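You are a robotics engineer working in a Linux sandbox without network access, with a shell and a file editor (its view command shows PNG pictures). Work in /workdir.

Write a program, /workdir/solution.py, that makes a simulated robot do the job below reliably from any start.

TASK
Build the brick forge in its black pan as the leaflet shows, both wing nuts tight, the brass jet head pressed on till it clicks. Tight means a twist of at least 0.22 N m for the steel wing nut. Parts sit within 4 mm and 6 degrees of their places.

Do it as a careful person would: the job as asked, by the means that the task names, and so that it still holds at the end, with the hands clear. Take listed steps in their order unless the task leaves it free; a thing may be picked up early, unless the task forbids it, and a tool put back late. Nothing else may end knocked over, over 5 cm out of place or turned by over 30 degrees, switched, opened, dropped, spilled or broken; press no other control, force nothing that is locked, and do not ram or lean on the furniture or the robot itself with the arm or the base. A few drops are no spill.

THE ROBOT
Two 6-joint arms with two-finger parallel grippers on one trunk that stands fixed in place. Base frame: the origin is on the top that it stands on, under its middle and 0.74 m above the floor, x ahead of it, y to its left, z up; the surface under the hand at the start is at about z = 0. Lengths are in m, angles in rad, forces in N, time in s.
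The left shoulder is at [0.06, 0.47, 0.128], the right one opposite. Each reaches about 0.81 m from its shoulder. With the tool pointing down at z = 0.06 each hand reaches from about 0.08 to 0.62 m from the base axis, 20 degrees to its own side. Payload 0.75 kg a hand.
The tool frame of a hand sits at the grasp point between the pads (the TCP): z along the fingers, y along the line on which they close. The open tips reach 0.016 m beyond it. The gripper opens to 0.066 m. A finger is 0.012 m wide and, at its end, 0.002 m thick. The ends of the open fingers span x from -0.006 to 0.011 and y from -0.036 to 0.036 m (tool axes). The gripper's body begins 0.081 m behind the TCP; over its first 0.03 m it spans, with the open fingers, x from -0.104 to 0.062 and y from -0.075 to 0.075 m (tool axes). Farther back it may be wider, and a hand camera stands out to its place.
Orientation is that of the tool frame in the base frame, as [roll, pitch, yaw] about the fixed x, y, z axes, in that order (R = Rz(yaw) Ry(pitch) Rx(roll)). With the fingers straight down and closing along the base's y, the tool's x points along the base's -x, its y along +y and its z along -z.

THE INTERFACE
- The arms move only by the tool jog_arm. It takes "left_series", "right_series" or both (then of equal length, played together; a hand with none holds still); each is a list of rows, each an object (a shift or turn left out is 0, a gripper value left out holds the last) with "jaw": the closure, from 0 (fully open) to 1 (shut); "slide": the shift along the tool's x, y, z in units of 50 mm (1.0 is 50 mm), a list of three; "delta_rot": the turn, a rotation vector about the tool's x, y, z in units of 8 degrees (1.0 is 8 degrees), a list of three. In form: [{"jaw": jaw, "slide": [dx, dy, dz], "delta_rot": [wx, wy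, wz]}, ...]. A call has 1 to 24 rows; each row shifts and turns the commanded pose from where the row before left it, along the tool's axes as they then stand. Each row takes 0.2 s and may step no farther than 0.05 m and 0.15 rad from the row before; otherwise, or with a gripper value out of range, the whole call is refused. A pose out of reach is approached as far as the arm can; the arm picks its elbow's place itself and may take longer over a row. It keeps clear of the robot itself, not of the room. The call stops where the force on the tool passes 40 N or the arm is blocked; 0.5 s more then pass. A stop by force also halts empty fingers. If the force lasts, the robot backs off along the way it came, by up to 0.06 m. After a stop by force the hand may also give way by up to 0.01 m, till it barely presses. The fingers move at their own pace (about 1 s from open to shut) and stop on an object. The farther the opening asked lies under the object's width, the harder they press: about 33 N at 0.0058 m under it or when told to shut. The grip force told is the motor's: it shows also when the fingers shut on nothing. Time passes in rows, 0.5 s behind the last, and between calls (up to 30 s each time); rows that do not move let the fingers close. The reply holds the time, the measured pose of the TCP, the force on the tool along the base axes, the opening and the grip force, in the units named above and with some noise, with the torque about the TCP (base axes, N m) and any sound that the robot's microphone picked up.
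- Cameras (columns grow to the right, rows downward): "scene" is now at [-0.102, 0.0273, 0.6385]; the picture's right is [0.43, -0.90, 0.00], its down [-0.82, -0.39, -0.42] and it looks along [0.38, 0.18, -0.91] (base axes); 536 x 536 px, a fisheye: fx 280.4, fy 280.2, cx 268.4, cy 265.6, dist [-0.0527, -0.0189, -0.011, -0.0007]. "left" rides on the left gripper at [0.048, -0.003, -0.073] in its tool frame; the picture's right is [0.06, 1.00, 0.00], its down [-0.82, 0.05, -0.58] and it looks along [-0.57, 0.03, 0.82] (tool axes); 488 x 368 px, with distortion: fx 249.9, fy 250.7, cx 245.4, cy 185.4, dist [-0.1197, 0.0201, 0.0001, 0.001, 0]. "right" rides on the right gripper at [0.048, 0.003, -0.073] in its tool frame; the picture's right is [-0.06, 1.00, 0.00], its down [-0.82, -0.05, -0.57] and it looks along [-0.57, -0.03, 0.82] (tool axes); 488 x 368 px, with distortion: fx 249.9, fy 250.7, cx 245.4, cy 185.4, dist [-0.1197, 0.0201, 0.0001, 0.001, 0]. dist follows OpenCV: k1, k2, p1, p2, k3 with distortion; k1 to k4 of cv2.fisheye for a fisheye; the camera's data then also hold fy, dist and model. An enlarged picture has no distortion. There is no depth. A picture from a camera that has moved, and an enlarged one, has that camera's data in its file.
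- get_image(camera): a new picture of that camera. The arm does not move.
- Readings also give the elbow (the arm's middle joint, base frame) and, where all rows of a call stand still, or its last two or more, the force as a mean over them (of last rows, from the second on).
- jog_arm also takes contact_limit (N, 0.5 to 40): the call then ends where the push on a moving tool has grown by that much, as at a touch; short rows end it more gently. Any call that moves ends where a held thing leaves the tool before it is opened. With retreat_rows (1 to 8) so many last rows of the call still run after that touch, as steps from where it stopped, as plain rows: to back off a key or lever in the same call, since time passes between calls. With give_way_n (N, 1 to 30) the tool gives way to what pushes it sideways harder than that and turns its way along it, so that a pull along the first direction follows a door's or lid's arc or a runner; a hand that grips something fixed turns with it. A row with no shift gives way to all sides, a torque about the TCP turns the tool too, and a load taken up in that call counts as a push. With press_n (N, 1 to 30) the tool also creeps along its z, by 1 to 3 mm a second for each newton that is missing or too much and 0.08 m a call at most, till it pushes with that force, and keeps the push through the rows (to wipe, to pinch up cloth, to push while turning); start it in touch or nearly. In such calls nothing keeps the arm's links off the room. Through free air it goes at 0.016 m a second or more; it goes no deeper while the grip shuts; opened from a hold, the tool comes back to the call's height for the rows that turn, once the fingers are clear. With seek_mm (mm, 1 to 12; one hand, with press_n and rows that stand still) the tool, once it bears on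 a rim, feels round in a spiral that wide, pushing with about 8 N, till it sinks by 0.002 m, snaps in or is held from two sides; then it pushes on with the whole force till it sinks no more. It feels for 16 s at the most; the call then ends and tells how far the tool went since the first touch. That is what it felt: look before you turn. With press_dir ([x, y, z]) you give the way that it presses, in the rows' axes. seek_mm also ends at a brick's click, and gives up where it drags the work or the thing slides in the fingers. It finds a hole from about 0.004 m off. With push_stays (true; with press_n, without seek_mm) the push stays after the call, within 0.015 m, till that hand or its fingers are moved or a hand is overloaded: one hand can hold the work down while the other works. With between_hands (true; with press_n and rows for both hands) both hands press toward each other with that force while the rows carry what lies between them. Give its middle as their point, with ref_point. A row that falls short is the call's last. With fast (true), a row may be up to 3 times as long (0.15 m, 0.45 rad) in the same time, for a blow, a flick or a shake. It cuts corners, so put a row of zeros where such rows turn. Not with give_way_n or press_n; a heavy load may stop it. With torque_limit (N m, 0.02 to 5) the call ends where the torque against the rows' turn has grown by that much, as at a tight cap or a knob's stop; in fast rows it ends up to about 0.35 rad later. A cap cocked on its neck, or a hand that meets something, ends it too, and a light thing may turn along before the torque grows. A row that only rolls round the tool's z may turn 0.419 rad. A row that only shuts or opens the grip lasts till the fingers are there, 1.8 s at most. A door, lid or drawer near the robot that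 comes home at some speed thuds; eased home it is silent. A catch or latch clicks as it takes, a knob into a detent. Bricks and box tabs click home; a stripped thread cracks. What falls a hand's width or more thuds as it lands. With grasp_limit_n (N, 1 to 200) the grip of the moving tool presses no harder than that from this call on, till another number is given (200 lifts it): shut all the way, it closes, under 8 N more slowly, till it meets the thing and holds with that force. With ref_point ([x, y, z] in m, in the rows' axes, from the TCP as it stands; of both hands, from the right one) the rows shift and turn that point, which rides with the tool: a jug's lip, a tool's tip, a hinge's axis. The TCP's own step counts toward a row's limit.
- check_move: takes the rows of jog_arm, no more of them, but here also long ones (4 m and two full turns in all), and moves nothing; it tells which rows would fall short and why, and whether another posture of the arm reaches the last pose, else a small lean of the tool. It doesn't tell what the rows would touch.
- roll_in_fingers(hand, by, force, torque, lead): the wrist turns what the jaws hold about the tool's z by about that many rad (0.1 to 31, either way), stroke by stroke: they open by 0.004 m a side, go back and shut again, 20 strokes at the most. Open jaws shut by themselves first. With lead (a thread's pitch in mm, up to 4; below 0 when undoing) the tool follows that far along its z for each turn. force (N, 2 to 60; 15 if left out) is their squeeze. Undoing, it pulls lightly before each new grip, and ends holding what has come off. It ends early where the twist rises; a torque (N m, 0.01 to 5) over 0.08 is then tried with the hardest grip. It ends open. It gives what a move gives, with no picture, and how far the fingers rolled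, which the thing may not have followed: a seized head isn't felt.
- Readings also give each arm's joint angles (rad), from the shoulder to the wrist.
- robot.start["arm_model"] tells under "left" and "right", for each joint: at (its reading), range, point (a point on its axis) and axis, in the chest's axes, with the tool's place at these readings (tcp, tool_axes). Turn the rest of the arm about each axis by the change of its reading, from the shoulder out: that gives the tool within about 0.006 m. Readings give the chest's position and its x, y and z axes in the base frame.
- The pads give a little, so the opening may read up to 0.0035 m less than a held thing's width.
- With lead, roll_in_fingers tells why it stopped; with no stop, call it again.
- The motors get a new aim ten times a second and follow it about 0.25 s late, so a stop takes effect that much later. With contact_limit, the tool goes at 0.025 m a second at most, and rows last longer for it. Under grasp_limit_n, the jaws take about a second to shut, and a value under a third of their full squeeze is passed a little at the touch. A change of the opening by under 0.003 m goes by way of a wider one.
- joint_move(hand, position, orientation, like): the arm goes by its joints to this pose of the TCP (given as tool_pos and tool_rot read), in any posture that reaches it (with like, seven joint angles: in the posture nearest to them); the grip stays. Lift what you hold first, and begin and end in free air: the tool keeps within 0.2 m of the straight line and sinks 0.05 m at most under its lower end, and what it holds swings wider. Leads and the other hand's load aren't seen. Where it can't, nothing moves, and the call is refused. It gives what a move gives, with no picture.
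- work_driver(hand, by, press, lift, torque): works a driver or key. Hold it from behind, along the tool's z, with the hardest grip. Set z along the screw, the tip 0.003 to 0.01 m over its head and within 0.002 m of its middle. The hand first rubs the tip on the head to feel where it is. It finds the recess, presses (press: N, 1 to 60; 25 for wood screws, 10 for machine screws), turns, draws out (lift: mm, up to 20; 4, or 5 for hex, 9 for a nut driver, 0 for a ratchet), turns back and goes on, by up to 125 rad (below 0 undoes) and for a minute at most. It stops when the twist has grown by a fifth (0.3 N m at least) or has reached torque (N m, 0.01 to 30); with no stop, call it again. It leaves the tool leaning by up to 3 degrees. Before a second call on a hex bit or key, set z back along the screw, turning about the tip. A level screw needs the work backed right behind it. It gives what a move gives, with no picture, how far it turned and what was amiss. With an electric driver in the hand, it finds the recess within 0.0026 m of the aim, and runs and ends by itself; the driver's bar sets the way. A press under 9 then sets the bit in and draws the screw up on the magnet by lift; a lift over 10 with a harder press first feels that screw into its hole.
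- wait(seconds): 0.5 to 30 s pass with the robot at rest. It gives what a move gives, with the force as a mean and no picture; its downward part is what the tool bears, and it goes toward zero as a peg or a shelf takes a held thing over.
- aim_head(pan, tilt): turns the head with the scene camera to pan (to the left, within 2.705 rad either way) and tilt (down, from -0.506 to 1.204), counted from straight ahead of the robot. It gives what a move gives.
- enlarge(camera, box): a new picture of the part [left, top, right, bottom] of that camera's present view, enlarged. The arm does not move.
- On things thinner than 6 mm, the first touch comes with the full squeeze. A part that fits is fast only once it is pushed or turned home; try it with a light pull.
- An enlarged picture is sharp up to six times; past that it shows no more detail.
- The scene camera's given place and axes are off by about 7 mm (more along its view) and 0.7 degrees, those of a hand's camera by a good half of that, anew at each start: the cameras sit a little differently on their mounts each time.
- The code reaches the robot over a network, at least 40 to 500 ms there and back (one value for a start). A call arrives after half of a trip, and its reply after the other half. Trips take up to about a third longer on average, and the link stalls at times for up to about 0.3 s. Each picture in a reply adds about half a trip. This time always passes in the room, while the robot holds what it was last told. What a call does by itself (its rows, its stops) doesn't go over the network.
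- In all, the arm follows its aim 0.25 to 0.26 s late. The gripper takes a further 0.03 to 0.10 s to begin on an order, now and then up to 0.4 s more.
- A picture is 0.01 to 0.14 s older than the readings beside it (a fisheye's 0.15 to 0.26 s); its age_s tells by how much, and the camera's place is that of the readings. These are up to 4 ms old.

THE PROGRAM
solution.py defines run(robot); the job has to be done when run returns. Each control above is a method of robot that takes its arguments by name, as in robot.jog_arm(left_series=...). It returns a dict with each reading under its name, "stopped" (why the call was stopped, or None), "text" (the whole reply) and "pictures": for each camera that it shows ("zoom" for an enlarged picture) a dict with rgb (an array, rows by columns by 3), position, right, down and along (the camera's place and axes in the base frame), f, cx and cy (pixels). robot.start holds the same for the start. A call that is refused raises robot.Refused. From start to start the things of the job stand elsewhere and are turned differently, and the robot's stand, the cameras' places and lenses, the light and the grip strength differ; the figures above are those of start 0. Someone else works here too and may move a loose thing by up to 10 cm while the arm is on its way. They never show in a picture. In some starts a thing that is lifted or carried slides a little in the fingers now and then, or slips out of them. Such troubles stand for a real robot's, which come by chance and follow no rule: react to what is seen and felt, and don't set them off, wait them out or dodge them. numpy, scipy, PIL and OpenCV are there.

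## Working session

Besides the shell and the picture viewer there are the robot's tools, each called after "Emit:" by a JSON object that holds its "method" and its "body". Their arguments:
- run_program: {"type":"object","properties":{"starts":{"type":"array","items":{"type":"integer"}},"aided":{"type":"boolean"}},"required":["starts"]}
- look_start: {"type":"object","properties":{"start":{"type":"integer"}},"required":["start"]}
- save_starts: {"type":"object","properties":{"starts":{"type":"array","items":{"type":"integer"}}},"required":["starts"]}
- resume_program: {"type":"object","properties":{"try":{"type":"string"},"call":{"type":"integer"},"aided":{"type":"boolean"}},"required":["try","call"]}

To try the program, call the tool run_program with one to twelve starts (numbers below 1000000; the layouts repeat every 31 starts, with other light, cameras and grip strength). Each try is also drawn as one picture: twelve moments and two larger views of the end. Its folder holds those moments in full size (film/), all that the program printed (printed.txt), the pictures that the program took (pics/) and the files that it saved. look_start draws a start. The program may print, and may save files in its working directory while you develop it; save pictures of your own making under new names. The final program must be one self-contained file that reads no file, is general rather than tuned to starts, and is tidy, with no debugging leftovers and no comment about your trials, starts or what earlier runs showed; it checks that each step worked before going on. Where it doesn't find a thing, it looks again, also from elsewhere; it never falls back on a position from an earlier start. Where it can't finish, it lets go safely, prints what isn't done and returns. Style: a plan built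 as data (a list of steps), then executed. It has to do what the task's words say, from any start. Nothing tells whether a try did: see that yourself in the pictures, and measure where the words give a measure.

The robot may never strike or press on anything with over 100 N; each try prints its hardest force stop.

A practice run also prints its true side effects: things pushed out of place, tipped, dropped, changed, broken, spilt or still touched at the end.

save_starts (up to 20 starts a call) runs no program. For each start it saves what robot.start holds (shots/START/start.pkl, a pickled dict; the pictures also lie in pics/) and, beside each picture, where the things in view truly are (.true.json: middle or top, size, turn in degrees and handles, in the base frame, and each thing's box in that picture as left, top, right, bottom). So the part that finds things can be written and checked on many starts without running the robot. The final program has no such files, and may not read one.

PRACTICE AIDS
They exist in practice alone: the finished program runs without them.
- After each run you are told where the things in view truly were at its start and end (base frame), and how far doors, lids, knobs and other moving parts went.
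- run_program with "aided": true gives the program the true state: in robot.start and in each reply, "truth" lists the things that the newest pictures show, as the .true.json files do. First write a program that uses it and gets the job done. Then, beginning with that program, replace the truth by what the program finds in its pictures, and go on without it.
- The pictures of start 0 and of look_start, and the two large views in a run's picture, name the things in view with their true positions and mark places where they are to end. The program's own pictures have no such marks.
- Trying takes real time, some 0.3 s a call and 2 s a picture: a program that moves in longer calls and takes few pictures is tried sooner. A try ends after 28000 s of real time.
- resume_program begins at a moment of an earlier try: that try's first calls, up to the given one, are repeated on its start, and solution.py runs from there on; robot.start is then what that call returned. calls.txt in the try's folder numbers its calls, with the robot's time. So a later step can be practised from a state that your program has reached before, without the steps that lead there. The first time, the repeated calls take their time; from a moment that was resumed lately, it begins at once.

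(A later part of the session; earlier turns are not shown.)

Emit:
{"method": "run_program", "body": {"starts": [1,3,4,5,8,9,10,11,12,13,14,15], "aided": true}}

```text
start 1: the program ran to its end; ended at 1309 s after 771 calls; force stops 0; side effects: none; picture: runs/027_start1/film.png
truly, at the start (base frame, m): orange hearth tile middle [0.228, 0.119, 0.013], turned -18.0 degrees; back wall brick middle [0.314, 0.413, 0.043], turned -2.0 degrees; long wall brick middle [0.352, 0.29, 0.043], turned -116.0 degrees; long wall brick middle [0.481, 0.213, 0.043], turned -9.0 degrees; orange door brick middle [0.221, -0.06, 0.028], turned 118.0 degrees; forge roof middle [0.357, -0.41, 0.031], turned 176.0 degrees; burner tube middle [0.399, -0.174, 0.058], turned -79.0 degrees; steel wing nut middle [0.144, -0.02, 0.013], turned 84.0 degrees; steel wing nut middle [0.23, 0.253, 0.013], turned -15.0 degrees; brass jet head middle [0.295, -0.236, 0.027], turned -169.0 degrees; leaflet middle [0.599, -0.249, 0.133], turned -95.0 degrees
truly, at the end (base frame, m): orange hearth tile middle [0.37, -0.049, 0.041], turned -90.0 degrees; back wall brick middle [0.462, -0.049, 0.071], turned -90.0 degrees; long wall brick middle [0.369, -0.002, 0.07], turned -90.0 degrees; long wall brick middle [0.371, -0.096, 0.07], turned -90.0 degrees; orange door brick middle [0.275, -0.051, 0.056], turned 90.0 degrees; forge roof middle [0.388, -0.05, 0.143], turned 90.0 degrees; burner tube middle [0.387, -0.05, 0.179], turned -167.0 degrees; steel wing nut middle [0.386, -0.139, 0.152], turned 88.0 degrees; steel wing nut middle [0.386, 0.039, 0.153], turned -87.0 degrees; brass jet head middle [0.387, -0.05, 0.248], turned 99.0 degrees
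[771] The forge is built.
cpu 296 sim 1308 calls 771 wall 01:16:43-01:58:21

start 3: the program ran to its end; ended at 1256 s after 728 calls; force stops 0; side effects: none; picture: runs/027_start3/film.png
truly, at the start (base frame, m): orange hearth tile middle [0.324, 0.228, 0.013], turned -36.0 degrees; back wall brick middle [0.299, 0.433, 0.043], turned -114.0 degrees; long wall brick middle [0.503, 0.44, 0.043], turned -85.0 degrees; long wall brick middle [0.56, 0.251, 0.043], turned 40.0 degrees; orange door brick middle [0.092, -0.207, 0.028], turned 103.0 degrees; forge roof middle [0.341, -0.134, 0.031], turned 8.0 degrees; burner tube middle [-0.004, -0.269, 0.058], turned -126.0 degrees; steel wing nut middle [0.173, 0.087, 0.013], turned 129.0 degrees; steel wing nut middle [0.062, 0.131, 0.013], turned -172.0 degrees; brass jet head middle [0.323, -0.336, 0.027], turned 13.0 degrees; leaflet middle [0.578, -0.249, 0.133], turned -88.0 degrees
truly, at the end (base frame, m): orange hearth tile middle [0.32, 0.049, 0.041], turned 90.0 degrees; back wall brick middle [0.411, 0.05, 0.071], turned -89.0 degrees; long wall brick middle [0.319, 0.003, 0.07], turned -90.0 degrees; long wall brick middle [0.32, 0.097, 0.07], turned 90.0 degrees; orange door brick middle [0.225, 0.05, 0.056], turned 90.0 degrees; forge roof middle [0.338, 0.05, 0.143], turned -90.0 degrees; burner tube middle [0.338, 0.05, 0.179], turned -131.0 degrees; steel wing nut middle [0.336, -0.039, 0.152], turned 97.0 degrees; steel wing nut middle [0.336, 0.139, 0.153], turned -82.0 degrees; brass jet head middle [0.338, 0.05, 0.248], turned 17.0 degrees
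[724] stand the door in its slot: the door is not seen in its place
[728] The forge is built.
cpu 229 sim 1254 calls 728 wall 01:17:04-01:55:52

start 4: the program ran to its end; ended at 1303 s after 828 calls; force stops 0; side effects: none; picture: runs/027_start4/film.png
truly, at the start (base frame, m): orange hearth tile middle [0.184, -0.034, 0.013], turned -165.0 degrees; back wall brick middle [0.201, 0.18, 0.043], turned -61.0 degrees; long wall brick middle [0.403, 0.211, 0.043], turned 136.0 degrees; long wall brick middle [0.433, 0.429, 0.043], turned -92.0 degrees; orange door brick middle [0.225, -0.232, 0.028], turned 70.0 degrees; forge roof middle [0.407, -0.212, 0.031], turned -85.0 degrees; burner tube middle [0.235, -0.362, 0.064], turned 114.0 degrees; steel wing nut middle [0.178, 0.293, 0.013], turned -105.0 degrees; steel wing nut middle [0.215, 0.381, 0.013], turned 150.0 degrees; brass jet head middle [0.044, -0.272, 0.027], turned -67.0 degrees; leaflet middle [0.621, -0.259, 0.133], turned -90.0 degrees
truly, at the end (base frame, m): orange hearth tile middle [0.369, 0.0, 0.041], turned 90.0 degrees; back wall brick middle [0.462, 0.001, 0.071], turned -90.0 degrees; long wall brick middle [0.371, -0.047, 0.07], turned -90.0 degrees; long wall brick middle [0.369, 0.048, 0.07], turned -90.0 degrees; orange door brick middle [0.275, 0.0, 0.056], turned 90.0 degrees; forge roof middle [0.388, 0.0, 0.143], turned -90.0 degrees; burner tube middle [0.388, 0.0, 0.179], turned 116.0 degrees; steel wing nut middle [0.386, 0.089, 0.153], turned 102.0 degrees; steel wing nut middle [0.386, -0.089, 0.152], turned -92.0 degrees; brass jet head middle [0.388, 0.0, 0.248], turned -29.0 degrees
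[80] lay the hearth tile: the tile does not go down into its place
[643] tighten the right wing nut again: the fingers did not close on the hub of the second nut
[824] stand the door in its slot: the door is not seen in its place
[828] The forge is built.
cpu 275 sim 1302 calls 828 wall 01:16:46-01:59:43

start 5: the program ran to its end; ended at 1171 s after 755 calls; force stops 0; side effects: none; picture: runs/027_start5/film.png
truly, at the start (base frame, m): orange hearth tile middle [0.166, 0.28, 0.013], turned -34.0 degrees; back wall brick middle [0.559, 0.112, 0.043], turned 172.0 degrees; long wall brick middle [0.357, 0.244, 0.043], turned -94.0 degrees; long wall brick middle [0.311, 0.406, 0.043], turned -176.0 degrees; orange door brick middle [0.146, 0.13, 0.028], turned -135.0 degrees; forge roof middle [0.385, -0.334, 0.031], turned -95.0 degrees; burner tube middle [0.225, -0.179, 0.058], turned -57.0 degrees; steel wing nut middle [0.104, -0.01, 0.013], turned 47.0 degrees; steel wing nut middle [0.183, -0.064, 0.013], turned -104.0 degrees; brass jet head middle [0.139, -0.174, 0.027], turned 43.0 degrees
truly, at the end (base frame, m): orange hearth tile middle [0.369, -0.051, 0.041], turned 90.0 degrees; back wall brick middle [0.461, -0.05, 0.071], turned 90.0 degrees; long wall brick middle [0.369, -0.097, 0.07], turned -90.0 degrees; long wall brick middle [0.369, -0.002, 0.07], turned 90.0 degrees; orange door brick middle [0.275, -0.049, 0.056], turned -90.0 degrees; forge roof middle [0.388, -0.049, 0.143], turned -90.0 degrees; burner tube middle [0.388, -0.05, 0.179], turned -54.0 degrees; steel wing nut middle [0.386, -0.139, 0.152], turned 86.0 degrees; steel wing nut middle [0.386, 0.039, 0.153], turned 99.0 degrees; brass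 jet head middle [0.388, -0.05, 0.248], turned 46.0 degrees; leaflet middle [0.62, -0.392, 0.133], turned -90.0 degrees
[755] The forge is built.
cpu 273 sim 1170 calls 755 wall 01:17:26-01:55:46

start 8: the program ran to its end; ended at 1245 s after 758 calls; force stops 0; side effects: none; picture: runs/027_start8/film.png
truly, at the start (base frame, m): orange hearth tile middle [0.396, 0.222, 0.013], turned 78.0 degrees; back wall brick middle [0.585, 0.089, 0.043], turned 1.0 degrees; long wall brick middle [0.601, 0.205, 0.043], turned 178.0 degrees; long wall brick middle [0.471, 0.374, 0.043], turned 106.0 degrees; orange door brick middle [0.248, -0.475, 0.028], turned -153.0 degrees; forge roof middle [0.385, -0.252, 0.031], turned 5.0 degrees; burner tube middle [0.228, -0.329, 0.064], turned -174.0 degrees; steel wing nut middle [0.403, 0.141, 0.013], turned 119.0 degrees; steel wing nut middle [0.15, 0.113, 0.013], turned -179.0 degrees; brass jet head middle [0.159, -0.237, 0.027], turned -5.0 degrees; leaflet middle [0.617, -0.239, 0.133], turned -91.0 degrees
truly, at the end (base frame, m): orange hearth tile middle [0.369, 0.0, 0.041], turned 90.0 degrees; long wall brick middle [0.369, 0.048, 0.07], turned -90.0 degrees; long wall brick middle [0.369, -0.046, 0.07], turned 90.0 degrees; orange door brick middle [0.275, 0.0, 0.056], turned -90.0 degrees; forge roof middle [0.388, 0.001, 0.143], turned -90.0 degrees; burner tube middle [0.388, 0.001, 0.179], turned -145.0 degrees; steel wing nut middle [0.387, -0.089, 0.152], turned 86.0 degrees; steel wing nut middle [0.386, 0.089, 0.153], turned 100.0 degrees; brass jet head middle [0.388, 0.001, 0.248], turned 23.0 degrees
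[644] press the jet head on: the jet head is not where it should be
[758] The forge is built.
cpu 244 sim 1244 calls 758 wall 01:16:46-01:56:17

start 9: the program ran to its end; ended at 807 s after 418 calls; force stops 0; side effects: none; picture: runs/027_start9/film.png
truly, at the start (base frame, m): orange hearth tile middle [0.454, 0.228, 0.013], turned 90.0 degrees; back wall brick middle [0.155, 0.041, 0.043], turned 72.0 degrees; long wall brick middle [0.243, 0.26, 0.043], turned -81.0 degrees; long wall brick middle [0.535, 0.368, 0.043], turned 92.0 degrees; orange door brick middle [0.064, -0.212, 0.028], turned -1.0 degrees; forge roof middle [0.356, -0.144, 0.031], turned 167.0 degrees; burner tube middle [0.181, -0.206, 0.058], turned 60.0 degrees; steel wing nut middle [0.327, 0.385, 0.013], turned -71.0 degrees; steel wing nut middle [0.162, 0.374, 0.013], turned -156.0 degrees; brass jet head middle [0.178, -0.059, 0.027], turned 114.0 degrees
truly, at the end (base frame, m): orange hearth tile middle [0.369, 0.0, 0.041], turned 90.0 degrees; long wall brick middle [0.37, -0.046, 0.071], turned -90.0 degrees; long wall brick middle [0.369, 0.048, 0.071], turned 90.0 degrees; orange door brick middle [0.064, -0.212, 0.028], turned -1.0 degrees; forge roof middle [0.387, 0.001, 0.144], turned 91.0 degrees; burner tube middle [0.181, -0.206, 0.058], turned 60.0 degrees; steel wing nut middle [0.386, 0.089, 0.153], turned -16.0 degrees; steel wing nut middle [0.162, 0.374, 0.013], turned -156.0 degrees; brass jet head middle [0.178, -0.059, 0.027], turned 114.0 degrees; leaflet middle [0.611, -0.325, 0.133], turned -90.0 degrees
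[322] start the right wing nut: the left arm was short of reach
[339] start the right wing nut: the left arm was short of reach
[356] start the right wing nut: the left arm was short of reach
[376] start the right wing nut: the left arm was short of reach
[392] start the right wing nut: the left arm was short of reach
[409] start the right wing nut: the left arm was short of reach
[409] Stopped: could not start the right wing nut.  Not done: start the right wing nut, run the right wing nut down, tighten the right wing nut, tighten the left wing nut, tighten the right wing nut again, put the burner tube in, press the jet head on, stand the door in its slot
cpu 164 sim 806 calls 418 wall 01:17:04-01:41:07

start 10: the program ran to its end; ended at 1172 s after 737 calls; force stops 0; side effects: none; picture: runs/027_start10/film.png
truly, at the start (base frame, m): orange hearth tile middle [0.16, -0.061, 0.013], turned 148.0 degrees; back wall brick middle [0.597, 0.262, 0.043], turned 119.0 degrees; long wall brick middle [0.149, 0.125, 0.043], turned -161.0 degrees; long wall brick middle [0.326, 0.379, 0.043], turned 147.0 degrees; orange door brick middle [0.207, -0.207, 0.028], turned -96.0 degrees; forge roof middle [0.371, -0.154, 0.031], turned 13.0 degrees; burner tube middle [0.193, -0.394, 0.058], turned 115.0 degrees; steel wing nut middle [0.516, 0.054, 0.013], turned -106.0 degrees; steel wing nut middle [0.185, 0.288, 0.013], turned -145.0 degrees; brass jet head middle [0.336, -0.494, 0.027], turned 137.0 degrees; leaflet middle [0.623, -0.342, 0.133], turned -92.0 degrees
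truly, at the end (base frame, m): orange hearth tile middle [0.369, 0.001, 0.041], turned 90.0 degrees; back wall brick middle [0.462, 0.001, 0.071], turned 90.0 degrees; long wall brick middle [0.369, -0.048, 0.07], turned 90.0 degrees; long wall brick middle [0.369, 0.048, 0.07], turned 90.0 degrees; orange door brick middle [0.275, -0.001, 0.056], turned -90.0 degrees; forge roof middle [0.388, 0.001, 0.143], turned -90.0 degrees; burner tube middle [0.388, 0.001, 0.179], turned -8.0 degrees; steel wing nut middle [0.386, -0.089, 0.152], turned -93.0 degrees; steel wing nut middle [0.386, 0.089, 0.153], turned 98.0 degrees; brass jet head middle [0.388, 0.001, 0.248], turned 174.0 degrees; leaflet middle [0.623, -0.342, 0.133], turned -92.0 degrees
[363] start the right wing nut: the left arm was stopped in row 5 (left hand): the held thing left the tool; the commanded pose is now the measured one
[737] The forge is built.
cpu 246 sim 1171 calls 737 wall 01:17:02-01:54:32

start 11: the program ran to its end; ended at 1256 s after 693 calls; force stops 0; side effects: none; picture: runs/027_start11/film.png
truly, at the start (base frame, m): orange hearth tile middle [0.144, 0.065, 0.013], turned -173.0 degrees; back wall brick middle [0.551, 0.024, 0.043], turned 107.0 degrees; long wall brick middle [0.185, 0.26, 0.043], turned 23.0 degrees; long wall brick middle [0.393, 0.331, 0.043], turned -147.0 degrees; orange door brick middle [0.086, -0.241, 0.028], turned -144.0 degrees; forge roof middle [0.38, -0.236, 0.031], turned 98.0 degrees; burner tube middle [0.353, -0.414, 0.058], turned 93.0 degrees; steel wing nut middle [0.21, -0.08, 0.013], turned 21.0 degrees; steel wing nut middle [0.382, 0.191, 0.013], turned 74.0 degrees; brass jet head middle [0.126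, -0.356, 0.027], turned 32.0 degrees; leaflet middle [0.608, -0.315, 0.133], turned -87.0 degrees
truly, at the end (base frame, m): orange hearth tile middle [0.369, 0.0, 0.041], turned -90.0 degrees; back wall brick middle [0.462, 0.001, 0.071], turned 89.0 degrees; long wall brick middle [0.369, 0.048, 0.07], turned 90.0 degrees; long wall brick middle [0.37, -0.046, 0.07], turned -90.0 degrees; orange door brick middle [0.275, 0.0, 0.056], turned -90.0 degrees; forge roof middle [0.388, 0.001, 0.143], turned 90.0 degrees; burner tube middle [0.388, 0.002, 0.179], turned 91.0 degrees; steel wing nut middle [0.387, -0.089, 0.152], turned -92.0 degrees; steel wing nut middle [0.386, 0.089, 0.153], turned 101.0 degrees; brass jet head middle [0.388, 0.001, 0.248], turned -121.0 degrees; leaflet middle [0.608, -0.315, 0.133], turned -87.0 degrees
[590] put the burner tube in: the tube is not seen in its place
[693] The forge is built.
cpu 237 sim 1255 calls 693 wall 01:16:46-01:56:09

start 12: the program ran to its end; ended at 1153 s after 761 calls; force stops 0; side effects: none; picture: runs/027_start12/film.png
truly, at the start (base frame, m): orange hearth tile middle [0.401, 0.181, 0.013], turned -13.0 degrees; back wall brick middle [0.272, 0.212, 0.043], turned -174.0 degrees; long wall brick middle [0.096, 0.246, 0.043], turned -55.0 degrees; long wall brick middle [0.233, 0.462, 0.043], turned -160.0 degrees; orange door brick middle [0.181, -0.113, 0.028], turned -31.0 degrees; forge roof middle [0.376, -0.197, 0.031], turned -4.0 degrees; burner tube middle [0.196, -0.23, 0.058], turned 42.0 degrees; steel wing nut middle [0.151, 0.092, 0.013], turned -102.0 degrees; steel wing nut middle [0.382, 0.437, 0.013], turned -8.0 degrees; brass jet head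 middle [0.404, -0.366, 0.027], turned -167.0 degrees; leaflet middle [0.62, -0.286, 0.133], turned -93.0 degrees
truly, at the end (base frame, m): orange hearth tile middle [0.369, 0.0, 0.041], turned -90.0 degrees; back wall brick middle [0.462, -0.001, 0.071], turned 90.0 degrees; long wall brick middle [0.369, -0.047, 0.07], turned 90.0 degrees; long wall brick middle [0.369, 0.048, 0.07], turned 90.0 degrees; orange door brick middle [0.275, -0.001, 0.056], turned -90.0 degrees; forge roof middle [0.388, 0.0, 0.143], turned -90.0 degrees; burner tube middle [0.387, 0.0, 0.179], turned 38.0 degrees; steel wing nut middle [0.386, 0.089, 0.153], turned 96.0 degrees; steel wing nut middle [0.386, -0.089, 0.152], turned 90.0 degrees; brass jet head middle [0.387, 0.0, 0.248], turned -167.0 degrees
[761] The forge is built.
cpu 243 sim 1153 calls 761 wall 01:17:25-01:55:01

start 13: the program ran to its end; ended at 1715 s after 971 calls; force stops 0; side effects: none; picture: runs/027_start13/film.png
truly, at the start (base frame, m): orange hearth tile middle [0.33, 0.211, 0.013], turned -105.0 degrees; back wall brick middle [0.202, 0.31, 0.043], turned -97.0 degrees; long wall brick middle [0.034, 0.251, 0.043], turned -38.0 degrees; long wall brick middle [0.424, 0.517, 0.043], turned -35.0 degrees; orange door brick middle [0.153, -0.34, 0.028], turned -83.0 degrees; forge roof middle [0.331, -0.244, 0.031], turned -170.0 degrees; burner tube middle [0.113, -0.155, 0.058], turned -31.0 degrees; steel wing nut middle [0.206, 0.131, 0.013], turned -1.0 degrees; steel wing nut middle [0.464, 0.332, 0.013], turned -120.0 degrees; brass jet head middle [0.217, -0.04, 0.027], turned -111.0 degrees; leaflet middle [0.607, -0.222, 0.133], turned -94.0 degrees
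truly, at the end (base frame, m): orange hearth tile middle [0.37, 0.051, 0.041], turned -90.0 degrees; long wall brick middle [0.37, 0.098, 0.07], turned 90.0 degrees; long wall brick middle [0.369, 0.004, 0.07], turned -90.0 degrees; orange door brick middle [0.136, -0.332, 0.016], turned -91.0 degrees; forge roof middle [0.387, 0.051, 0.143], turned -90.0 degrees; burner tube middle [0.387, 0.051, 0.179], turned 2.0 degrees; steel wing nut middle [0.386, -0.039, 0.152], turned -93.0 degrees; steel wing nut middle [0.386, 0.139, 0.153], turned 104.0 degrees; brass jet head middle [0.387, 0.051, 0.248], turned -170.0 degrees
[719] stand the door in its slot: the right arm was stopped in row 9 (right hand): the held thing left the tool; the commanded pose is now the measured one
[774] stand the door in its slot: no door is in sight
[827] stand the door in its slot: no door is in sight
[853] stand the door in its slot: the door is not where it should be
[907] stand the door in its slot: no door is in sight
[959] stand the door in its slot: no door is in sight
[959] Stopped: could not stand the door in its slot.  Not done: stand the door in its slot
cpu 358 sim 1712 calls 971 wall 01:17:06-02:06:43

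start 14: the program ran to its end; ended at 1502 s after 936 calls; force stops 1, the hardest at 40 N; side effects: none; picture: runs/027_start14/film.png
truly, at the start (base frame, m): orange hearth tile middle [0.178, -0.058, 0.013], turned -15.0 degrees; back wall brick middle [0.369, 0.211, 0.043], turned 178.0 degrees; long wall brick middle [0.325, 0.091, 0.043], turned 82.0 degrees; long wall brick middle [0.187, 0.281, 0.043], turned -170.0 degrees; orange door brick middle [0.189, -0.198, 0.028], turned 17.0 degrees; forge roof middle [0.391, -0.371, 0.031], turned -87.0 degrees; burner tube middle [0.227, -0.405, 0.064], turned -81.0 degrees; steel wing nut middle [0.16, 0.081, 0.013], turned -111.0 degrees; steel wing nut middle [0.614, 0.229, 0.013], turned -172.0 degrees; brass jet head middle [0.341, -0.169, 0.027], turned -109.0 degrees; leaflet middle [0.625, -0.255, 0.133], turned -87.0 degrees
truly, at the end (base frame, m): orange hearth tile middle [0.37, -0.051, 0.041], turned -90.0 degrees; back wall brick middle [0.462, -0.05, 0.071], turned -90.0 degrees; long wall brick middle [0.369, -0.003, 0.07], turned 90.0 degrees; long wall brick middle [0.369, -0.098, 0.07], turned -90.0 degrees; orange door brick middle [0.275, -0.049, 0.056], turned 90.0 degrees; forge roof middle [0.388, -0.049, 0.143], turned -90.0 degrees; burner tube middle [0.388, -0.049, 0.179], turned -79.0 degrees; steel wing nut middle [0.386, 0.039, 0.153], turned 96.0 degrees; steel wing nut middle [0.386, -0.139, 0.152], turned 85.0 degrees; brass jet head middle [0.388, -0.049, 0.248], turned -106.0 degrees
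[256] stand the right wall: the first wall is not seen in its place
[278] stand the right wall: the right arm was stopped in row 20 (right hand): the force on the tool passed its limit at 40 N (the readings are from after the stop); the commanded pose is now the measured one
[522] start the right wing nut: the second nut is not where it should be
[936] The forge is built.
cpu 345 sim 1502 calls 936 wall 01:17:28-02:03:44

start 15: the program ran to its end; ended at 1080 s after 735 calls; force stops 0; side effects: none; picture: runs/027_start15/film.png
truly, at the start (base frame, m): orange hearth tile middle [0.138, 0.095, 0.013], turned 78.0 degrees; back wall brick middle [0.395, 0.298, 0.043], turned 10.0 degrees; long wall brick middle [0.222, 0.28, 0.043], turned -144.0 degrees; long wall brick middle [0.526, 0.289, 0.043], turned -14.0 degrees; orange door brick middle [0.17, -0.199, 0.028], turned 177.0 degrees; forge roof middle [0.38, -0.138, 0.031], turned 0.0 degrees; burner tube middle [0.392, -0.351, 0.058], turned 80.0 degrees; steel wing nut middle [0.525, 0.142, 0.013], turned -40.0 degrees; steel wing nut middle [0.36, 0.418, 0.013], turned -151.0 degrees; brass jet head middle [0.149, -0.263, 0.027], turned -30.0 degrees; leaflet middle [0.621, -0.215, 0.133], turned -89.0 degrees
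truly, at the end (base frame, m): orange hearth tile middle [0.37, 0.0, 0.041], turned 90.0 degrees; back wall brick middle [0.462, 0.001, 0.071], turned -90.0 degrees; long wall brick middle [0.37, 0.048, 0.07], turned -90.0 degrees; long wall brick middle [0.369, -0.046, 0.07], turned -90.0 degrees; orange door brick middle [0.274, 0.001, 0.056], turned 90.0 degrees; forge roof middle [0.387, 0.001, 0.143], turned -90.0 degrees; burner tube middle [0.387, 0.001, 0.179], turned 76.0 degrees; steel wing nut middle [0.387, -0.089, 0.152], turned -86.0 degrees; steel wing nut middle [0.386, 0.089, 0.153], turned -81.0 degrees; brass jet head middle [0.387, 0.001, 0.248], turned -91.0 degrees
[735] The forge is built.
cpu 233 sim 1079 calls 735 wall 01:17:28-01:52:40
```

View /workdir/runs/027_start15/film.png

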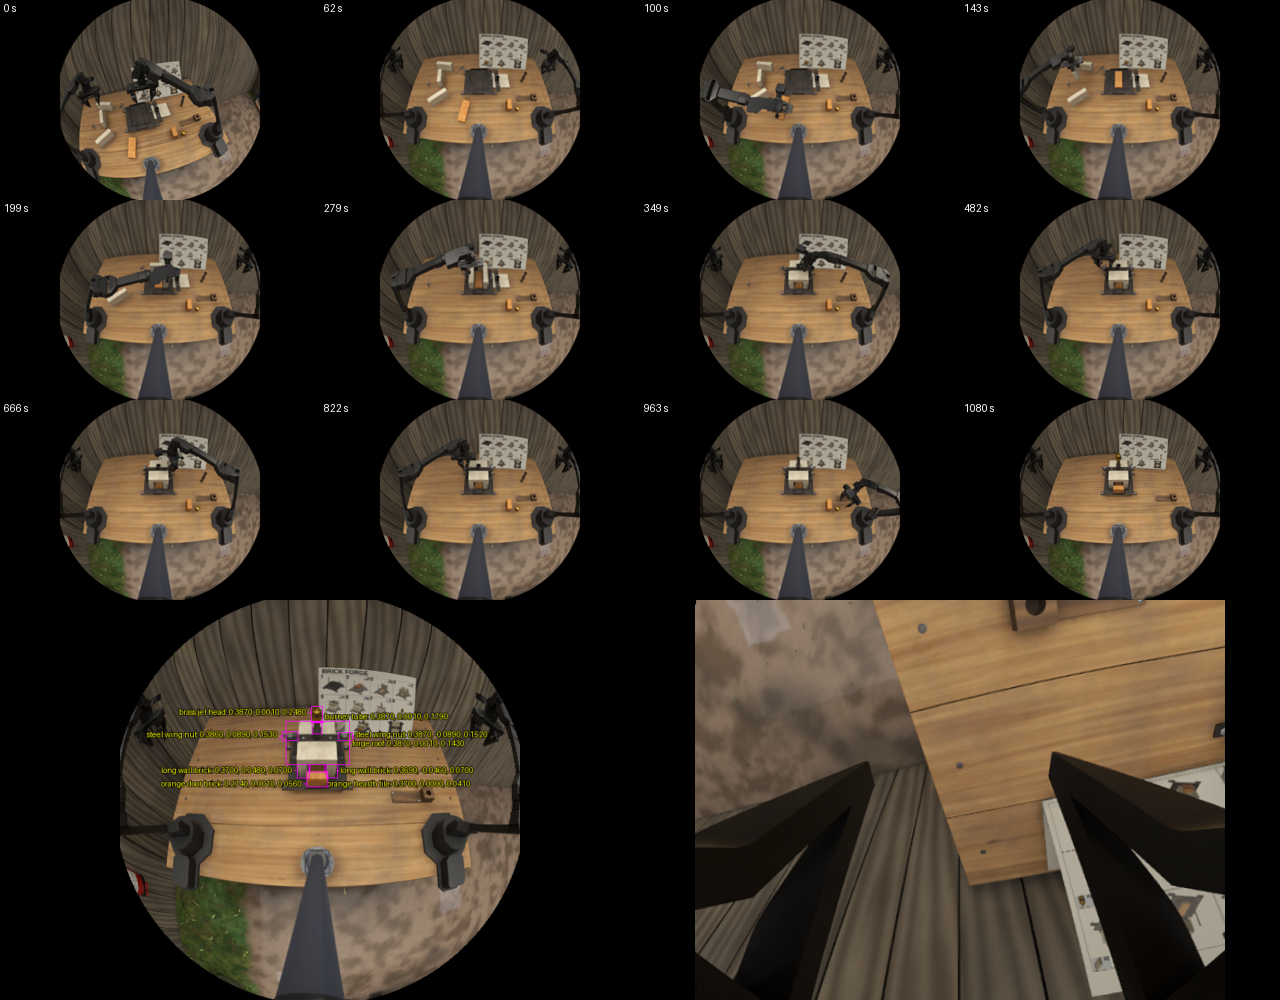

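```bash
cd /workdir; cp -r src /tmp/src_027; for s in 1 3 4 5 8 10 11 12 14 15; do echo == $s; grep -E "OFFSET" runs/027_start$s/log.txt | sed -e 's/^\[[0-9 ]*\] OFFSET //' | awk -F'{' '{printf "%s| ", $1}' ; echo; done | cut -c1-900
```

```text
== 1
tile [0.6, 0.1, -1.4] [0.2, -0.6, 0.5] | back wall [-0.2, 0.2, -1.8] [-0.0, 0.6, -0.1] | first wall [2.2, 0.6, -2.9] [0.9, 0.1, 0.3] | second wall [-0.1, -0.6, -2.0] [-0.2, 0.0, -0.1] | roof [0.7, 0.2, 1.1] [0.2, -0.5, -0.0] | second nut [-0.1, 0.0, 0.3] [0.5, -0.5, 62.7] | second nut [-0.1, 0.1, -6.5] [0.2, 0.2, -105.0] | first nut [-0.0, 0.9, 0.3] [0.2, -0.2, 62.3] | first nut [0.1, 0.1, -6.8] [-0.3, 0.4, -110.7] | first nut [-0.2, -0.1, 1.8] [0.1, -1.2, 87.7] | second nut [0.1, -0.1, 1.8] [-0.1, -0.1, 93.1] | first nut [-0.2, -0.1, 1.8] [-0.1, -1.2, 87.8] | tube [-0.0, -2.4, 2.3] [-0.7, -0.3, -0.0] | jet head [1.1, 0.4, -1.5] [1.0, 0.8, -0.0] | door [-1.1, -1.5, -0.5] [-1.4, -0.9, 0.5] | 
== 3
tile [-0.7, 0.9, -2.4] [-0.5, 0.2, 0.0] | back wall [0.3, -0.8, -2.9] [-0.1, -0.2, 0.1] | first wall [-0.3, -0.1, -2.8] [0.3, 0.2, 0.1] | second wall [-0.4, 0.3, -2.5] [-0.1, -0.3, 0.1] | roof [1.1, 1.2, -0.2] [0.9, -0.2, 0.0] | second nut [0.0, -0.1, 1.3] [1.2, 0.9, 62.5] | second nut [-0.2, 0.1, -6.6] [0.2, 0.2, -106.2] | first nut [1.3, 0.6, 0.7] [2.9, -0.9, 62.6] | first nut [0.2, -0.1, -7.1] [0.1, 0.0, -95.8] | first nut [-0.2, -0.1, 1.4] [0.1, -1.1, 96.6] | second nut [0.1, -0.1, 1.3] [0.1, 0.0, 98.2] | first nut [-0.3, -0.1, 1.5] [-0.4, -1.2, 96.6] | tube [0.4, 0.7, 0.5] [-0.4, -0.3, 0.0] | jet head [0.7, 2.0, 0.1] [1.4, -0.6, 0.0] | door [0.1, -1.7, -3.3] [0.9, 0.1, 0.1] | 
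== 4
tile [0.5, -0.3, -1.9] [0.2, -0.5, 0.1] | back wall [0.0, -0.0, -2.1] [0.2, 0.2, -0.1] | second wall [0.6, 0.8, -1.7] [0.2, -1.3, -0.3] | first wall [-0.2, 0.4, -2.2] [-0.3, 0.4, -0.1] | roof [1.1, 0.4, 0.7] [0.1, -0.3, 0.0] | first nut [-0.3, 0.6, 0.4] [-1.0, -0.5, 62.6] | first nut [-0.0, 0.2, -6.8] [-0.6, -0.5, -109.0] | second nut [0.3, -0.5, -0.6] [-2.2, -0.3, 62.5] | second nut [0.0, -0.1, -6.4] [-0.3, -0.1, -109.5] | second nut [-0.1, -0.1, 1.5] [1.3, 0.1, -92.5] | first nut [0.1, 0.0, 1.5] [-0.3, 0.1, -78.3] | second nut [-0.1, -0.1, 1.5] [1.2, 0.1, -92.4] | tube [0.6, 0.4, 0.9] [-0.3, -0.1, -0.0] | jet head [1.7, 0.8, 0.1] [0.8, -1.1, -0.0] | door [0.2, 1.7, -2.9] [-1.1, 0.2, 0.1] | 
== 5
tile [0.7, 1.0, -0.8] [0.6, -0.0, 0.0] | back wall [-0.6, -0.2, -1.6] [-0.4, -0.2, -0.0] | first wall [0.5, -0.3, -2.6] [0.6, -0.0, 0.0] | second wall [1.1, 0.4, -2.8] [0.2, 0.1, -0.1] | roof [1.1, 1.0, 0.9] [0.1, -0.5, -0.3] | first nut [-0.1, 0.2, -0.0] [-0.1, 0.3, 62.7] | first nut [0.0, -0.0, -6.6] [-0.1, -0.0, -109.1] | second nut [0.3, -0.1, -0.1] [1.7, 0.6, 62.7] | second nut [0.2, 0.1, -6.9] [-0.5, 0.2, -115.5] | second nut [-0.3, -0.1, 1.7] [-0.1, -1.2, 85.9] | first nut [0.1, 0.0, 1.7] [-0.1, -0.3, -81.4] | second nut [-0.3, -0.2, 1.6] [-0.0, -1.3, 86.2] | tube [-0.7, -0.8, 1.8] [-0.6, 0.3, -0.0] | jet head [0.4, 0.1, -0.4] [0.8, -0.7, 0.0] | door [0.1, -1.5, -1.9] [-0.5, -0.1, -0.3] | 
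== 8
tile [-0.8, -0.0, -1.7] [-0.2, 0.6, 0.3] | back wall [0.6, -0.3, -1.4] [-0.2, -0.3, -0.1] | first wall [-1.7, 0.8, -1.4] [-0.0, 1.0, -0.0] | second wall [1.3, -0.4, -1.4] [0.1, -0.3, -0.1] | roof [1.2, 1.3, 1.2] [0.2, -0.5, -0.1] | first nut [-0.6, 0.1, 0.3] [-1.4, -0.7, 62.8] | first nut [-0.1, 0.0, -6.7] [-0.1, -0.1, -112.1] | second nut [-0.8, -0.2, 0.2] [-1.1, 0.1, 62.4] | second nut [0.0, 0.1, -6.3] [0.2, 0.0, -110.4] | second nut [-0.3, -0.0, 1.7] [-0.1, -1.2, 86.0] | first nut [0.0, -0.0, 1.6] [-0.1, -0.3, -80.9] | second nut [-0.4, 0.0, 1.6] [-0.1, -1.1, 85.8] | tube [0.8, 0.6, 0.5] [-0.4, -0.4, -0.0] | jet head [1.9, 1.7, 0.7] [0.8, -1.5, -0.0] | door [-0.2, -1.3, -1.4] [-0.2, 0.0, 0.1] | 
== 10
tile [0.5, 0.3, -1.7] [0.1, -0.5, 0.3] | back wall [0.3, 0.1, -1.3] [0.3, 0.2, 0.1] | first wall [1.1, -1.0, -2.7] [0.5, -0.2, -0.0] | second wall [0.3, 1.2, -2.2] [1.1, -0.1, 0.3] | roof [0.9, 0.9, 1.4] [0.1, -0.6, 0.0] | first nut [0.2, 0.2, 2.0] [4.8, 0.8, 62.7] | first nut [-0.1, -0.1, -6.3] [0.3, 0.2, -103.3] | second nut [-0.5, 0.4, 0.9] [1.2, -0.3, 62.9] | second nut [0.1, 0.0, -6.9] [-0.2, -0.1, -117.0] | second nut [-0.3, 0.0, 1.8] [-0.1, -1.2, 86.9] | first nut [0.1, 0.0, 1.5] [0.0, -0.2, -81.7] | second nut [-0.3, 0.1, 1.5] [-0.2, -1.0, 87.0] | tube [-0.2, -0.3, 0.6] [0.4, -0.1, -0.0] | jet head [0.7, 0.6, 0.4] [0.6, -1.4, -0.0] | door [-0.5, -1.9, -1.3] [-1.1, 0.0, 0.2] | 
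== 11
tile [-0.3, 0.6, -1.6] [-0.3, 0.6, -0.0] | back wall [0.3, -0.5, -2.3] [0.0, 0.4, -0.2] | first wall [-1.1, 0.0, -1.7] [0.2, -0.9, 0.4] | second wall [0.4, -0.6, -2.4] [0.0, -0.1, -0.1] | roof [0.8, 0.4, 0.8] [0.1, -0.5, 0.3] | second nut [-0.5, -0.9, -0.1] [0.2, 0.6, 62.8] | second nut [-0.2, -0.2, -6.5] [0.8, 0.4, -97.2] | first nut [0.1, -0.2, -0.8] [-2.4, -0.1, 62.7] | first nut [-0.0, 0.0, -6.3] [-0.4, -0.5, -116.0] | first nut [-0.2, 0.2, 1.3] [1.4, 0.0, -92.5] | second nut [0.0, -0.1, 1.3] [-0.2, 0.4, 100.2] | first nut [-0.2, 0.1, 1.4] [1.3, -0.0, -92.3] | tube [0.0, 0.6, 1.2] [-0.1, -0.5, 0.0] | jet head [-0.5, -0.1, -0.6] [-0.9, 1.1, -0.0] | door [-0.0, -1.2, -1.7] [-0.2, 0.2, 0.1] | 
== 12
tile [-0.1, -0.3, -1.4] [0.2, -0.4, -0.0] | back wall [1.6, -0.1, -1.3] [-0.1, -0.2, -0.0] | first wall [1.4, 0.3, -2.1] [-0.4, -1.2, 0.4] | second wall [-0.0, 0.5, -2.0] [0.7, -0.0, 0.4] | roof [0.7, -0.2, 1.2] [0.2, -0.6, 0.0] | first nut [0.0, -0.4, 0.7] [-0.9, -0.3, 62.4] | first nut [-0.0, -0.1, -6.5] [0.0, 0.1, -107.8] | second nut [0.3, 0.4, -0.5] [-0.3, 0.1, 62.2] | second nut [0.1, 0.2, -6.8] [-0.4, -0.1, -109.7] | second nut [-0.2, -0.2, 1.7] [-0.1, -1.2, 89.6] | first nut [-0.0, -0.1, 1.7] [-0.0, -0.1, -83.6] | second nut [-0.3, -0.1, 1.7] [-0.3, -1.0, 89.7] | tube [-0.4, 0.5, 0.5] [-0.3, -0.6, -0.0] | jet head [0.3, 0.2, 0.1] [1.2, -0.9, 0.0] | door [-0.8, -1.6, -1.3] [-0.9, -0.2, 0.2] | 
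== 14
tile [0.5, -1.1, -2.4] [0.7, 0.0, 0.2] | back wall [-0.4, -0.7, -1.7] [-0.3, -0.4, 0.1] | first wall [0.4, -1.0, -2.2] [0.7, 0.1, 0.2] | second wall [-0.3, 0.2, -2.3] [-0.1, -0.2, -0.1] | roof [0.9, 1.1, 1.6] [0.2, -0.7, 0.1] | first nut [0.1, -0.0, 1.0] [-0.5, -0.1, 62.4] | first nut [0.1, -0.1, -6.6] [-0.1, 0.1, -99.4] | second nut [-0.1, 0.0, 0.7] [1.6, 0.2, 62.2] | second nut [0.2, 0.1, -6.7] [-0.5, 0.3, -110.0] | second nut [-0.2, -0.0, 1.8] [-0.2, -1.1, 84.4] | first nut [0.2, 0.0, 1.6] [-0.1, -0.0, -83.7] | second nut [-0.2, -0.0, 1.9] [-0.4, -1.0, 84.6] | tube [-0.4, 0.3, 1.5] [-0.4, -0.0, 0.0] | jet head [0.9, 0.5, -0.9] [0.9, -1.0, -0.0] | door [0.6, -1.4, -0.9] [-0.6, -2.1, 1.0] | 
== 15
tile [-1.2, 0.1, -1.8] [0.3, 0.6, 0.0] | back wall [-0.3, 0.2, -2.0] [-0.0, -0.5, -0.3] | second wall [-1.6, 0.6, -1.6] [-0.1, 1.4, 0.2] | first wall [0.1, -0.7, -2.5] [0.1, -0.3, -0.0] | roof [-1.0, 1.0, -0.0] [0.4, 0.1, 0.8] | first nut [-0.4, -0.4, -0.1] [0.6, 0.2, 62.3] | first nut [-0.1, -0.0, -6.6] [0.3, 0.6, -112.2] | second nut [0.6, 0.0, 0.3] [-0.1, 0.3, 62.9] | second nut [-0.0, -0.2, -6.7] [0.7, 0.6, -110.3] | second nut [0.0, -0.0, 0.9] [0.5, -1.1, 94.0] | first nut [0.1, 0.0, 1.1] [0.0, 0.3, 99.0] | second nut [-0.0, 0.1, 1.0] [0.2, -1.1, 94.2] | tube [0.6, 0.8, 0.1] [-0.0, -0.5, -0.0] | jet head [-0.4, 0.5, 0.4] [0.8, 0.5, 0.0] | door [0.8, 0.5, -1.4] [0.9, 0.2, 0.1] | 
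```

```bash
cd /workdir/dev; cat lg.py; grep -E "PICK|PRINT|STEP" ../runs/027_start9/log.txt | tail -22 | cut -c1-160; python lg.py 027_start9 305 323 | cut -c1-220
```

```text
"""print calls of a run: lg.py RUN from to"""
import sys,glob,pickle,re,numpy as np
d=min(glob.glob('/workdir/runs/%s*'%sys.argv[1]),key=len); a,b=int(sys.argv[2]),int(sys.argv[3])
recs,moves=pickle.load(open(d+'/recs.pkl','rb')); L={}
for ln in open(d+'/log.txt'):
    m=re.match(r'\[(\d+) \d+\](.*)',ln)
    if m: L.setdefault(int(m[1]),[]).append(m[2])
for n,name,k,r in recs:
    if not a<=n<=b: continue
    ls=L.get(n,[])
    if name=='jog_arm' and not any('  mv' in l for l in ls):
        side='left' if 'left_series' in k else 'right'; rows=k[side+'_series']
        what='jaw %.2f'%rows[-1]['jaw'] if 'jaw' in rows[-1] else 'roll %.2f'%(sum(x['delta_rot'][2] for x in rows)*8*np.pi/180)
        print(n,side[0],what,'q6',r[side+'_joint angles'][-1],'z',r[side+'_tool_pos'][2],'open',r[side+'_opening'],'F',r[side+'_contact_force'],'T',r[side+'_torque'],r.get('heard') or '')
    for l in ls: print(n,l[:190])
[105 201] PICK first wall left cost 0.9 lean -41 open 0.052 at [0.246, 0.258, -0.0] 8
[145 269] STEP stand the left wall
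[145 269] PICK second wall left cost 0.6 lean -20 open 0.052 at [0.539, 0.365, -0.0] 2
[179 324] STEP lay the roof on
[179 324] PICK roof right cost 0.7 lean -34 open 0.048 at [0.355, -0.147, -0.0] 77
[228 414] STEP start the left wing nut
[228 414] PICK second nut left cost 0.1 lean -0 open 0.039 at [0.33, 0.384, 0.0] 108
[264 483] STEP run the left wing nut down
[314 584] STEP start the right wing nut
[314 584] PICK first nut left cost 2.5 lean -27 open 0.027 at [0.164, 0.374, 0.0] 24
[322 605] PRINT start the right wing nut: the left arm was short of reach
[331 622] PICK first nut left cost 2.8 lean -27 open 0.027 at [0.163, 0.373, 0.0] 23
[339 643] PRINT start the right wing nut: the left arm was short of reach
[348 660] PICK first nut left cost 3.0 lean -27 open 0.027 at [0.163, 0.373, 0.0] 24
[356 681] PRINT start the right wing nut: the left arm was short of reach
[365 698] PICK first nut left cost 3.1 lean -41 open 0.027 at [0.162, 0.373, 0.0] 23
[376 723] PRINT start the right wing nut: the left arm was short of reach
[385 740] PICK first nut left cost 3.1 lean 27 open 0.027 at [0.163, 0.373, 0.0] 23
[392 756] PRINT start the right wing nut: the left arm was short of reach
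[401 768] PICK first nut left cost 3.3 lean -27 open 0.027 at [0.162, 0.373, 0.0] 23
[409 789] PRINT start the right wing nut: the left arm was short of reach
[409 789] PRINT Stopped: could not start the right wing nut.  Not done: start the right wing nut, run the right wing nut down, tighten the right wing nut, tight
305    mv left 1 err [-0.8, 0.1, -0.4, 0.1, 0.3, 0.2] F [-1.7, 1.0, -0.2] 
306 l jaw 1.00 q6 0.595 z 0.1634 open 0.0177 F [2.8, -4.0, 0.2] T [0.01, 0.07, 0.01] 
307 l roll 3.14 q6 -2.534 z 0.1626 open 0.0177 F [-0.8, -0.7, 1.4] T [-0.17, -0.01, 0.05] 
308 l jaw 0.00 q6 -2.543 z 0.1627 open 0.0663 F [2.7, -3.2, 0.1] T [0.14, 0.02, 0.02] 
309 l roll -3.15 q6 0.602 z 0.1649 open 0.0663 F [-0.7, -0.6, 0.4] T [0.07, 0.03, 0.01] 
310    mv left 1 err [0.4, -0.1, -0.8, 0.0, 0.0, 0.2] F [-3.6, 4.5, -0.8] 
311 l jaw 1.00 q6 0.609 z 0.1632 open 0.0178 F [2.8, -3.6, 0.2] T [0.08, 0.07, 0.02] 
312 l roll 3.14 q6 -2.515 z 0.1623 open 0.0178 F [3.2, -3.4, -0.1] T [0.15, 0.1, 0.06] 
313 l jaw 0.00 q6 -2.529 z 0.1624 open 0.0663 F [0.8, 0.5, -0.5] T [-0.09, -0.03, 0.03] 
314  look left | pan 0.77/39  | roof 0.81/96   TRUE d[-1, -3, 0] tilt 0/0
314  look left | second nut 0.72/144   TRUE d[0, -3, 1] tilt 0/0
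314  CHECKPOINT 8
314  OFFSET second nut [-0.0, 0.0, -6.7] [-0.3, -0.3, -112.2] {'second nut': np.float64(33.38237644453656)}
314  STEP start the right wing nut
314  PICK first nut left cost 2.5 lean -27 open 0.027 at [0.164, 0.374, 0.0] 24
315 l jaw 0.60 q6 -2.529 z 0.1631 open 0.0268 F [-0.8, 0.3, -0.6] T [-0.06, 0.03, -0.01] 
316    mv left 3 err [0.4, -0.6, 1.4, -0.2, -0.2, -0.2] F [-4.2, 6.8, -4.0] 
317    mv left 12 err [-3.4, 0.5, 1.0, -0.1, 0.1, 0.1] F [2.9, -0.4, 0.5] 
318    mv left 5 err [0.1, -1.5, -0.4, 0.0, 0.1, -0.0] F [0.2, -0.4, 1.7] 
320  look left  TRUE d[0, -3, 1] tilt 0/0
320  look scene  TRUE d[0, -3, 1] tilt 0/0
320  look left | first nut 0.80/105 [-3.8, -1.8, 0.4, -0.0, -0.0, -1.1]  TRUE d[-1, -3, 0] tilt 0/0
320  look scene | first nut 0.89/132 [2.3, 1.4, 0.3, 0.0, -0.0, 0.4]  TRUE d[1, -1, 0] tilt 0/0
322  TEXT left hand out of reach, approached as far as the arm can: row 3 (row 3: the arm would meet the robot's body; short by 0.003 m and 0.0 rad)
322    mv left 3 err [-1.8, -0.4, -2.9, -0.0, -0.0, -0.4] F [0.5, 0.7, 1.8] 
322  PRINT start the right wing nut: the left arm was short of reach
```

```bash
cd /workdir/dev; grep -E "PICK|PRINT|STEP" ../runs/027_start13/log.txt | tail -12 | cut -c1-160; python lg.py 027_start13 703 726 | cut -c1-220
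```

```text
[652 1140] STEP press the jet head on
[652 1140] PICK jet head left cost 0.5 lean -20 open 0.050 at [0.222, -0.038, -0.0] 0
[694 1208] STEP stand the door in its slot
[694 1208] PICK door right cost 1.0 lean -0 open 0.052 at [0.155, -0.337, -0.0] 96
[719 1248] PRINT stand the door in its slot: the right arm was stopped in row 9 (right hand): the held thing left the tool; the commanded pose is now the measur
[774 1360] PRINT stand the door in its slot: no door is in sight
[827 1465] PRINT stand the door in its slot: no door is in sight
[848 1478] PICK door right cost 1.3 lean -0 open 0.052 at [0.141, -0.32, -0.0] 87
[853 1499] PRINT stand the door in its slot: the door is not where it should be
[907 1600] PRINT stand the door in its slot: no door is in sight
[959 1700] PRINT stand the door in its slot: no door is in sight
[959 1700] PRINT Stopped: could not stand the door in its slot.  Not done: stand the door in its slot
704    mv right 3 err [-0.5, 0.3, -0.5, -0.0, 0.1, 0.2] F [-1.2, 0.2, 2.2] 
705  look right | door 0.84/145   TRUE d[3, 2, -1] tilt 0/0
706    mv right 4 err [-0.8, -0.4, -0.3, -0.2, 0.1, 0.0] F [0.3, -0.3, 2.2] 
707    mv right 1 err [1.3, 0.9, 1.3, 0.5, -0.3, -0.2] F [0.4, -1.1, -0.1] 
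708    mv right 1 err [0.9, 0.3, 1.1, 0.2, -0.2, -0.1] F [-0.1, -0.1, -0.2] 
709    mv right 1 err [-1.0, -1.3, -0.2, -0.3, 0.1, -0.2] F [0.4, 1.5, -1.3] 
710    mv right 1 err [-1.1, -1.0, -0.8, -0.2, 0.3, 0.4] F [0.5, 0.8, -0.6] 
711    mv right 1 err [0.2, -0.0, -0.6, 0.1, -0.1, 0.2] F [1.4, 1.8, -0.6] 
712  look right | door 0.81/183   TRUE d[3, 2, -1] tilt 0/0
713 r jaw 1.00 q6 -0.749 z 0.0615 open 0.0315 F [1.3, 1.4, 0.5] T [-0.01, 0.09, 0.04] 
715    mv right 4 err [0.5, 0.7, 1.6, 0.3, -0.2, 0.1] F [0.5, 0.3, -5.7] 
717  look right  TRUE d[5, 0, 0] tilt 0/1
717  look scene  TRUE d[5, 0, 0] tilt 0/1
717  look right | door 0.72/183 [-0.2, -0.1, -0.2, -0.8, 1.5, -0.4]  TRUE d[3, 2, 0] tilt 0/2
717  look scene | door 0.89/86   TRUE d[3, 1, 0] tilt 0/1
718    mv right 2 err [0.7, 0.9, 1.6, -0.1, -0.0, 0.1] F [1.2, 0.7, -5.3] 
719  STOPPED stopped in row 9 (right hand): the held thing left the tool; the commanded pose is now the measured one
719    mv right 36 err [74.4, 321.4, 19.9, 1.5, -14.8, -6.9] F [2.5, 3.5, -0.1] 
719  PRINT stand the door in its slot: the right arm was stopped in row 9 (right hand): the held thing left the tool; the commanded pose is now the measured one
722 r jaw 0.88 q6 -0.634 z 0.1002 open 0.008 F [1.4, 2.0, -1.3] T [0.14, -0.01, 0.01] 
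723    mv right 6 err [2.0, 4.1, 2.4, 0.4, -0.1, 0.1] F [0.3, 0.1, -1.9] 
725    mv right 2 err [-0.5, -0.2, 2.1, 0.3, -0.1, -0.2] F [0.0, 0.0, -2.1] 
726    mv right 16 err [-0.5, 0.8, 1.7, 0.2, -0.0, -0.2] F [-1.7, 0.4, -2.8] 
```

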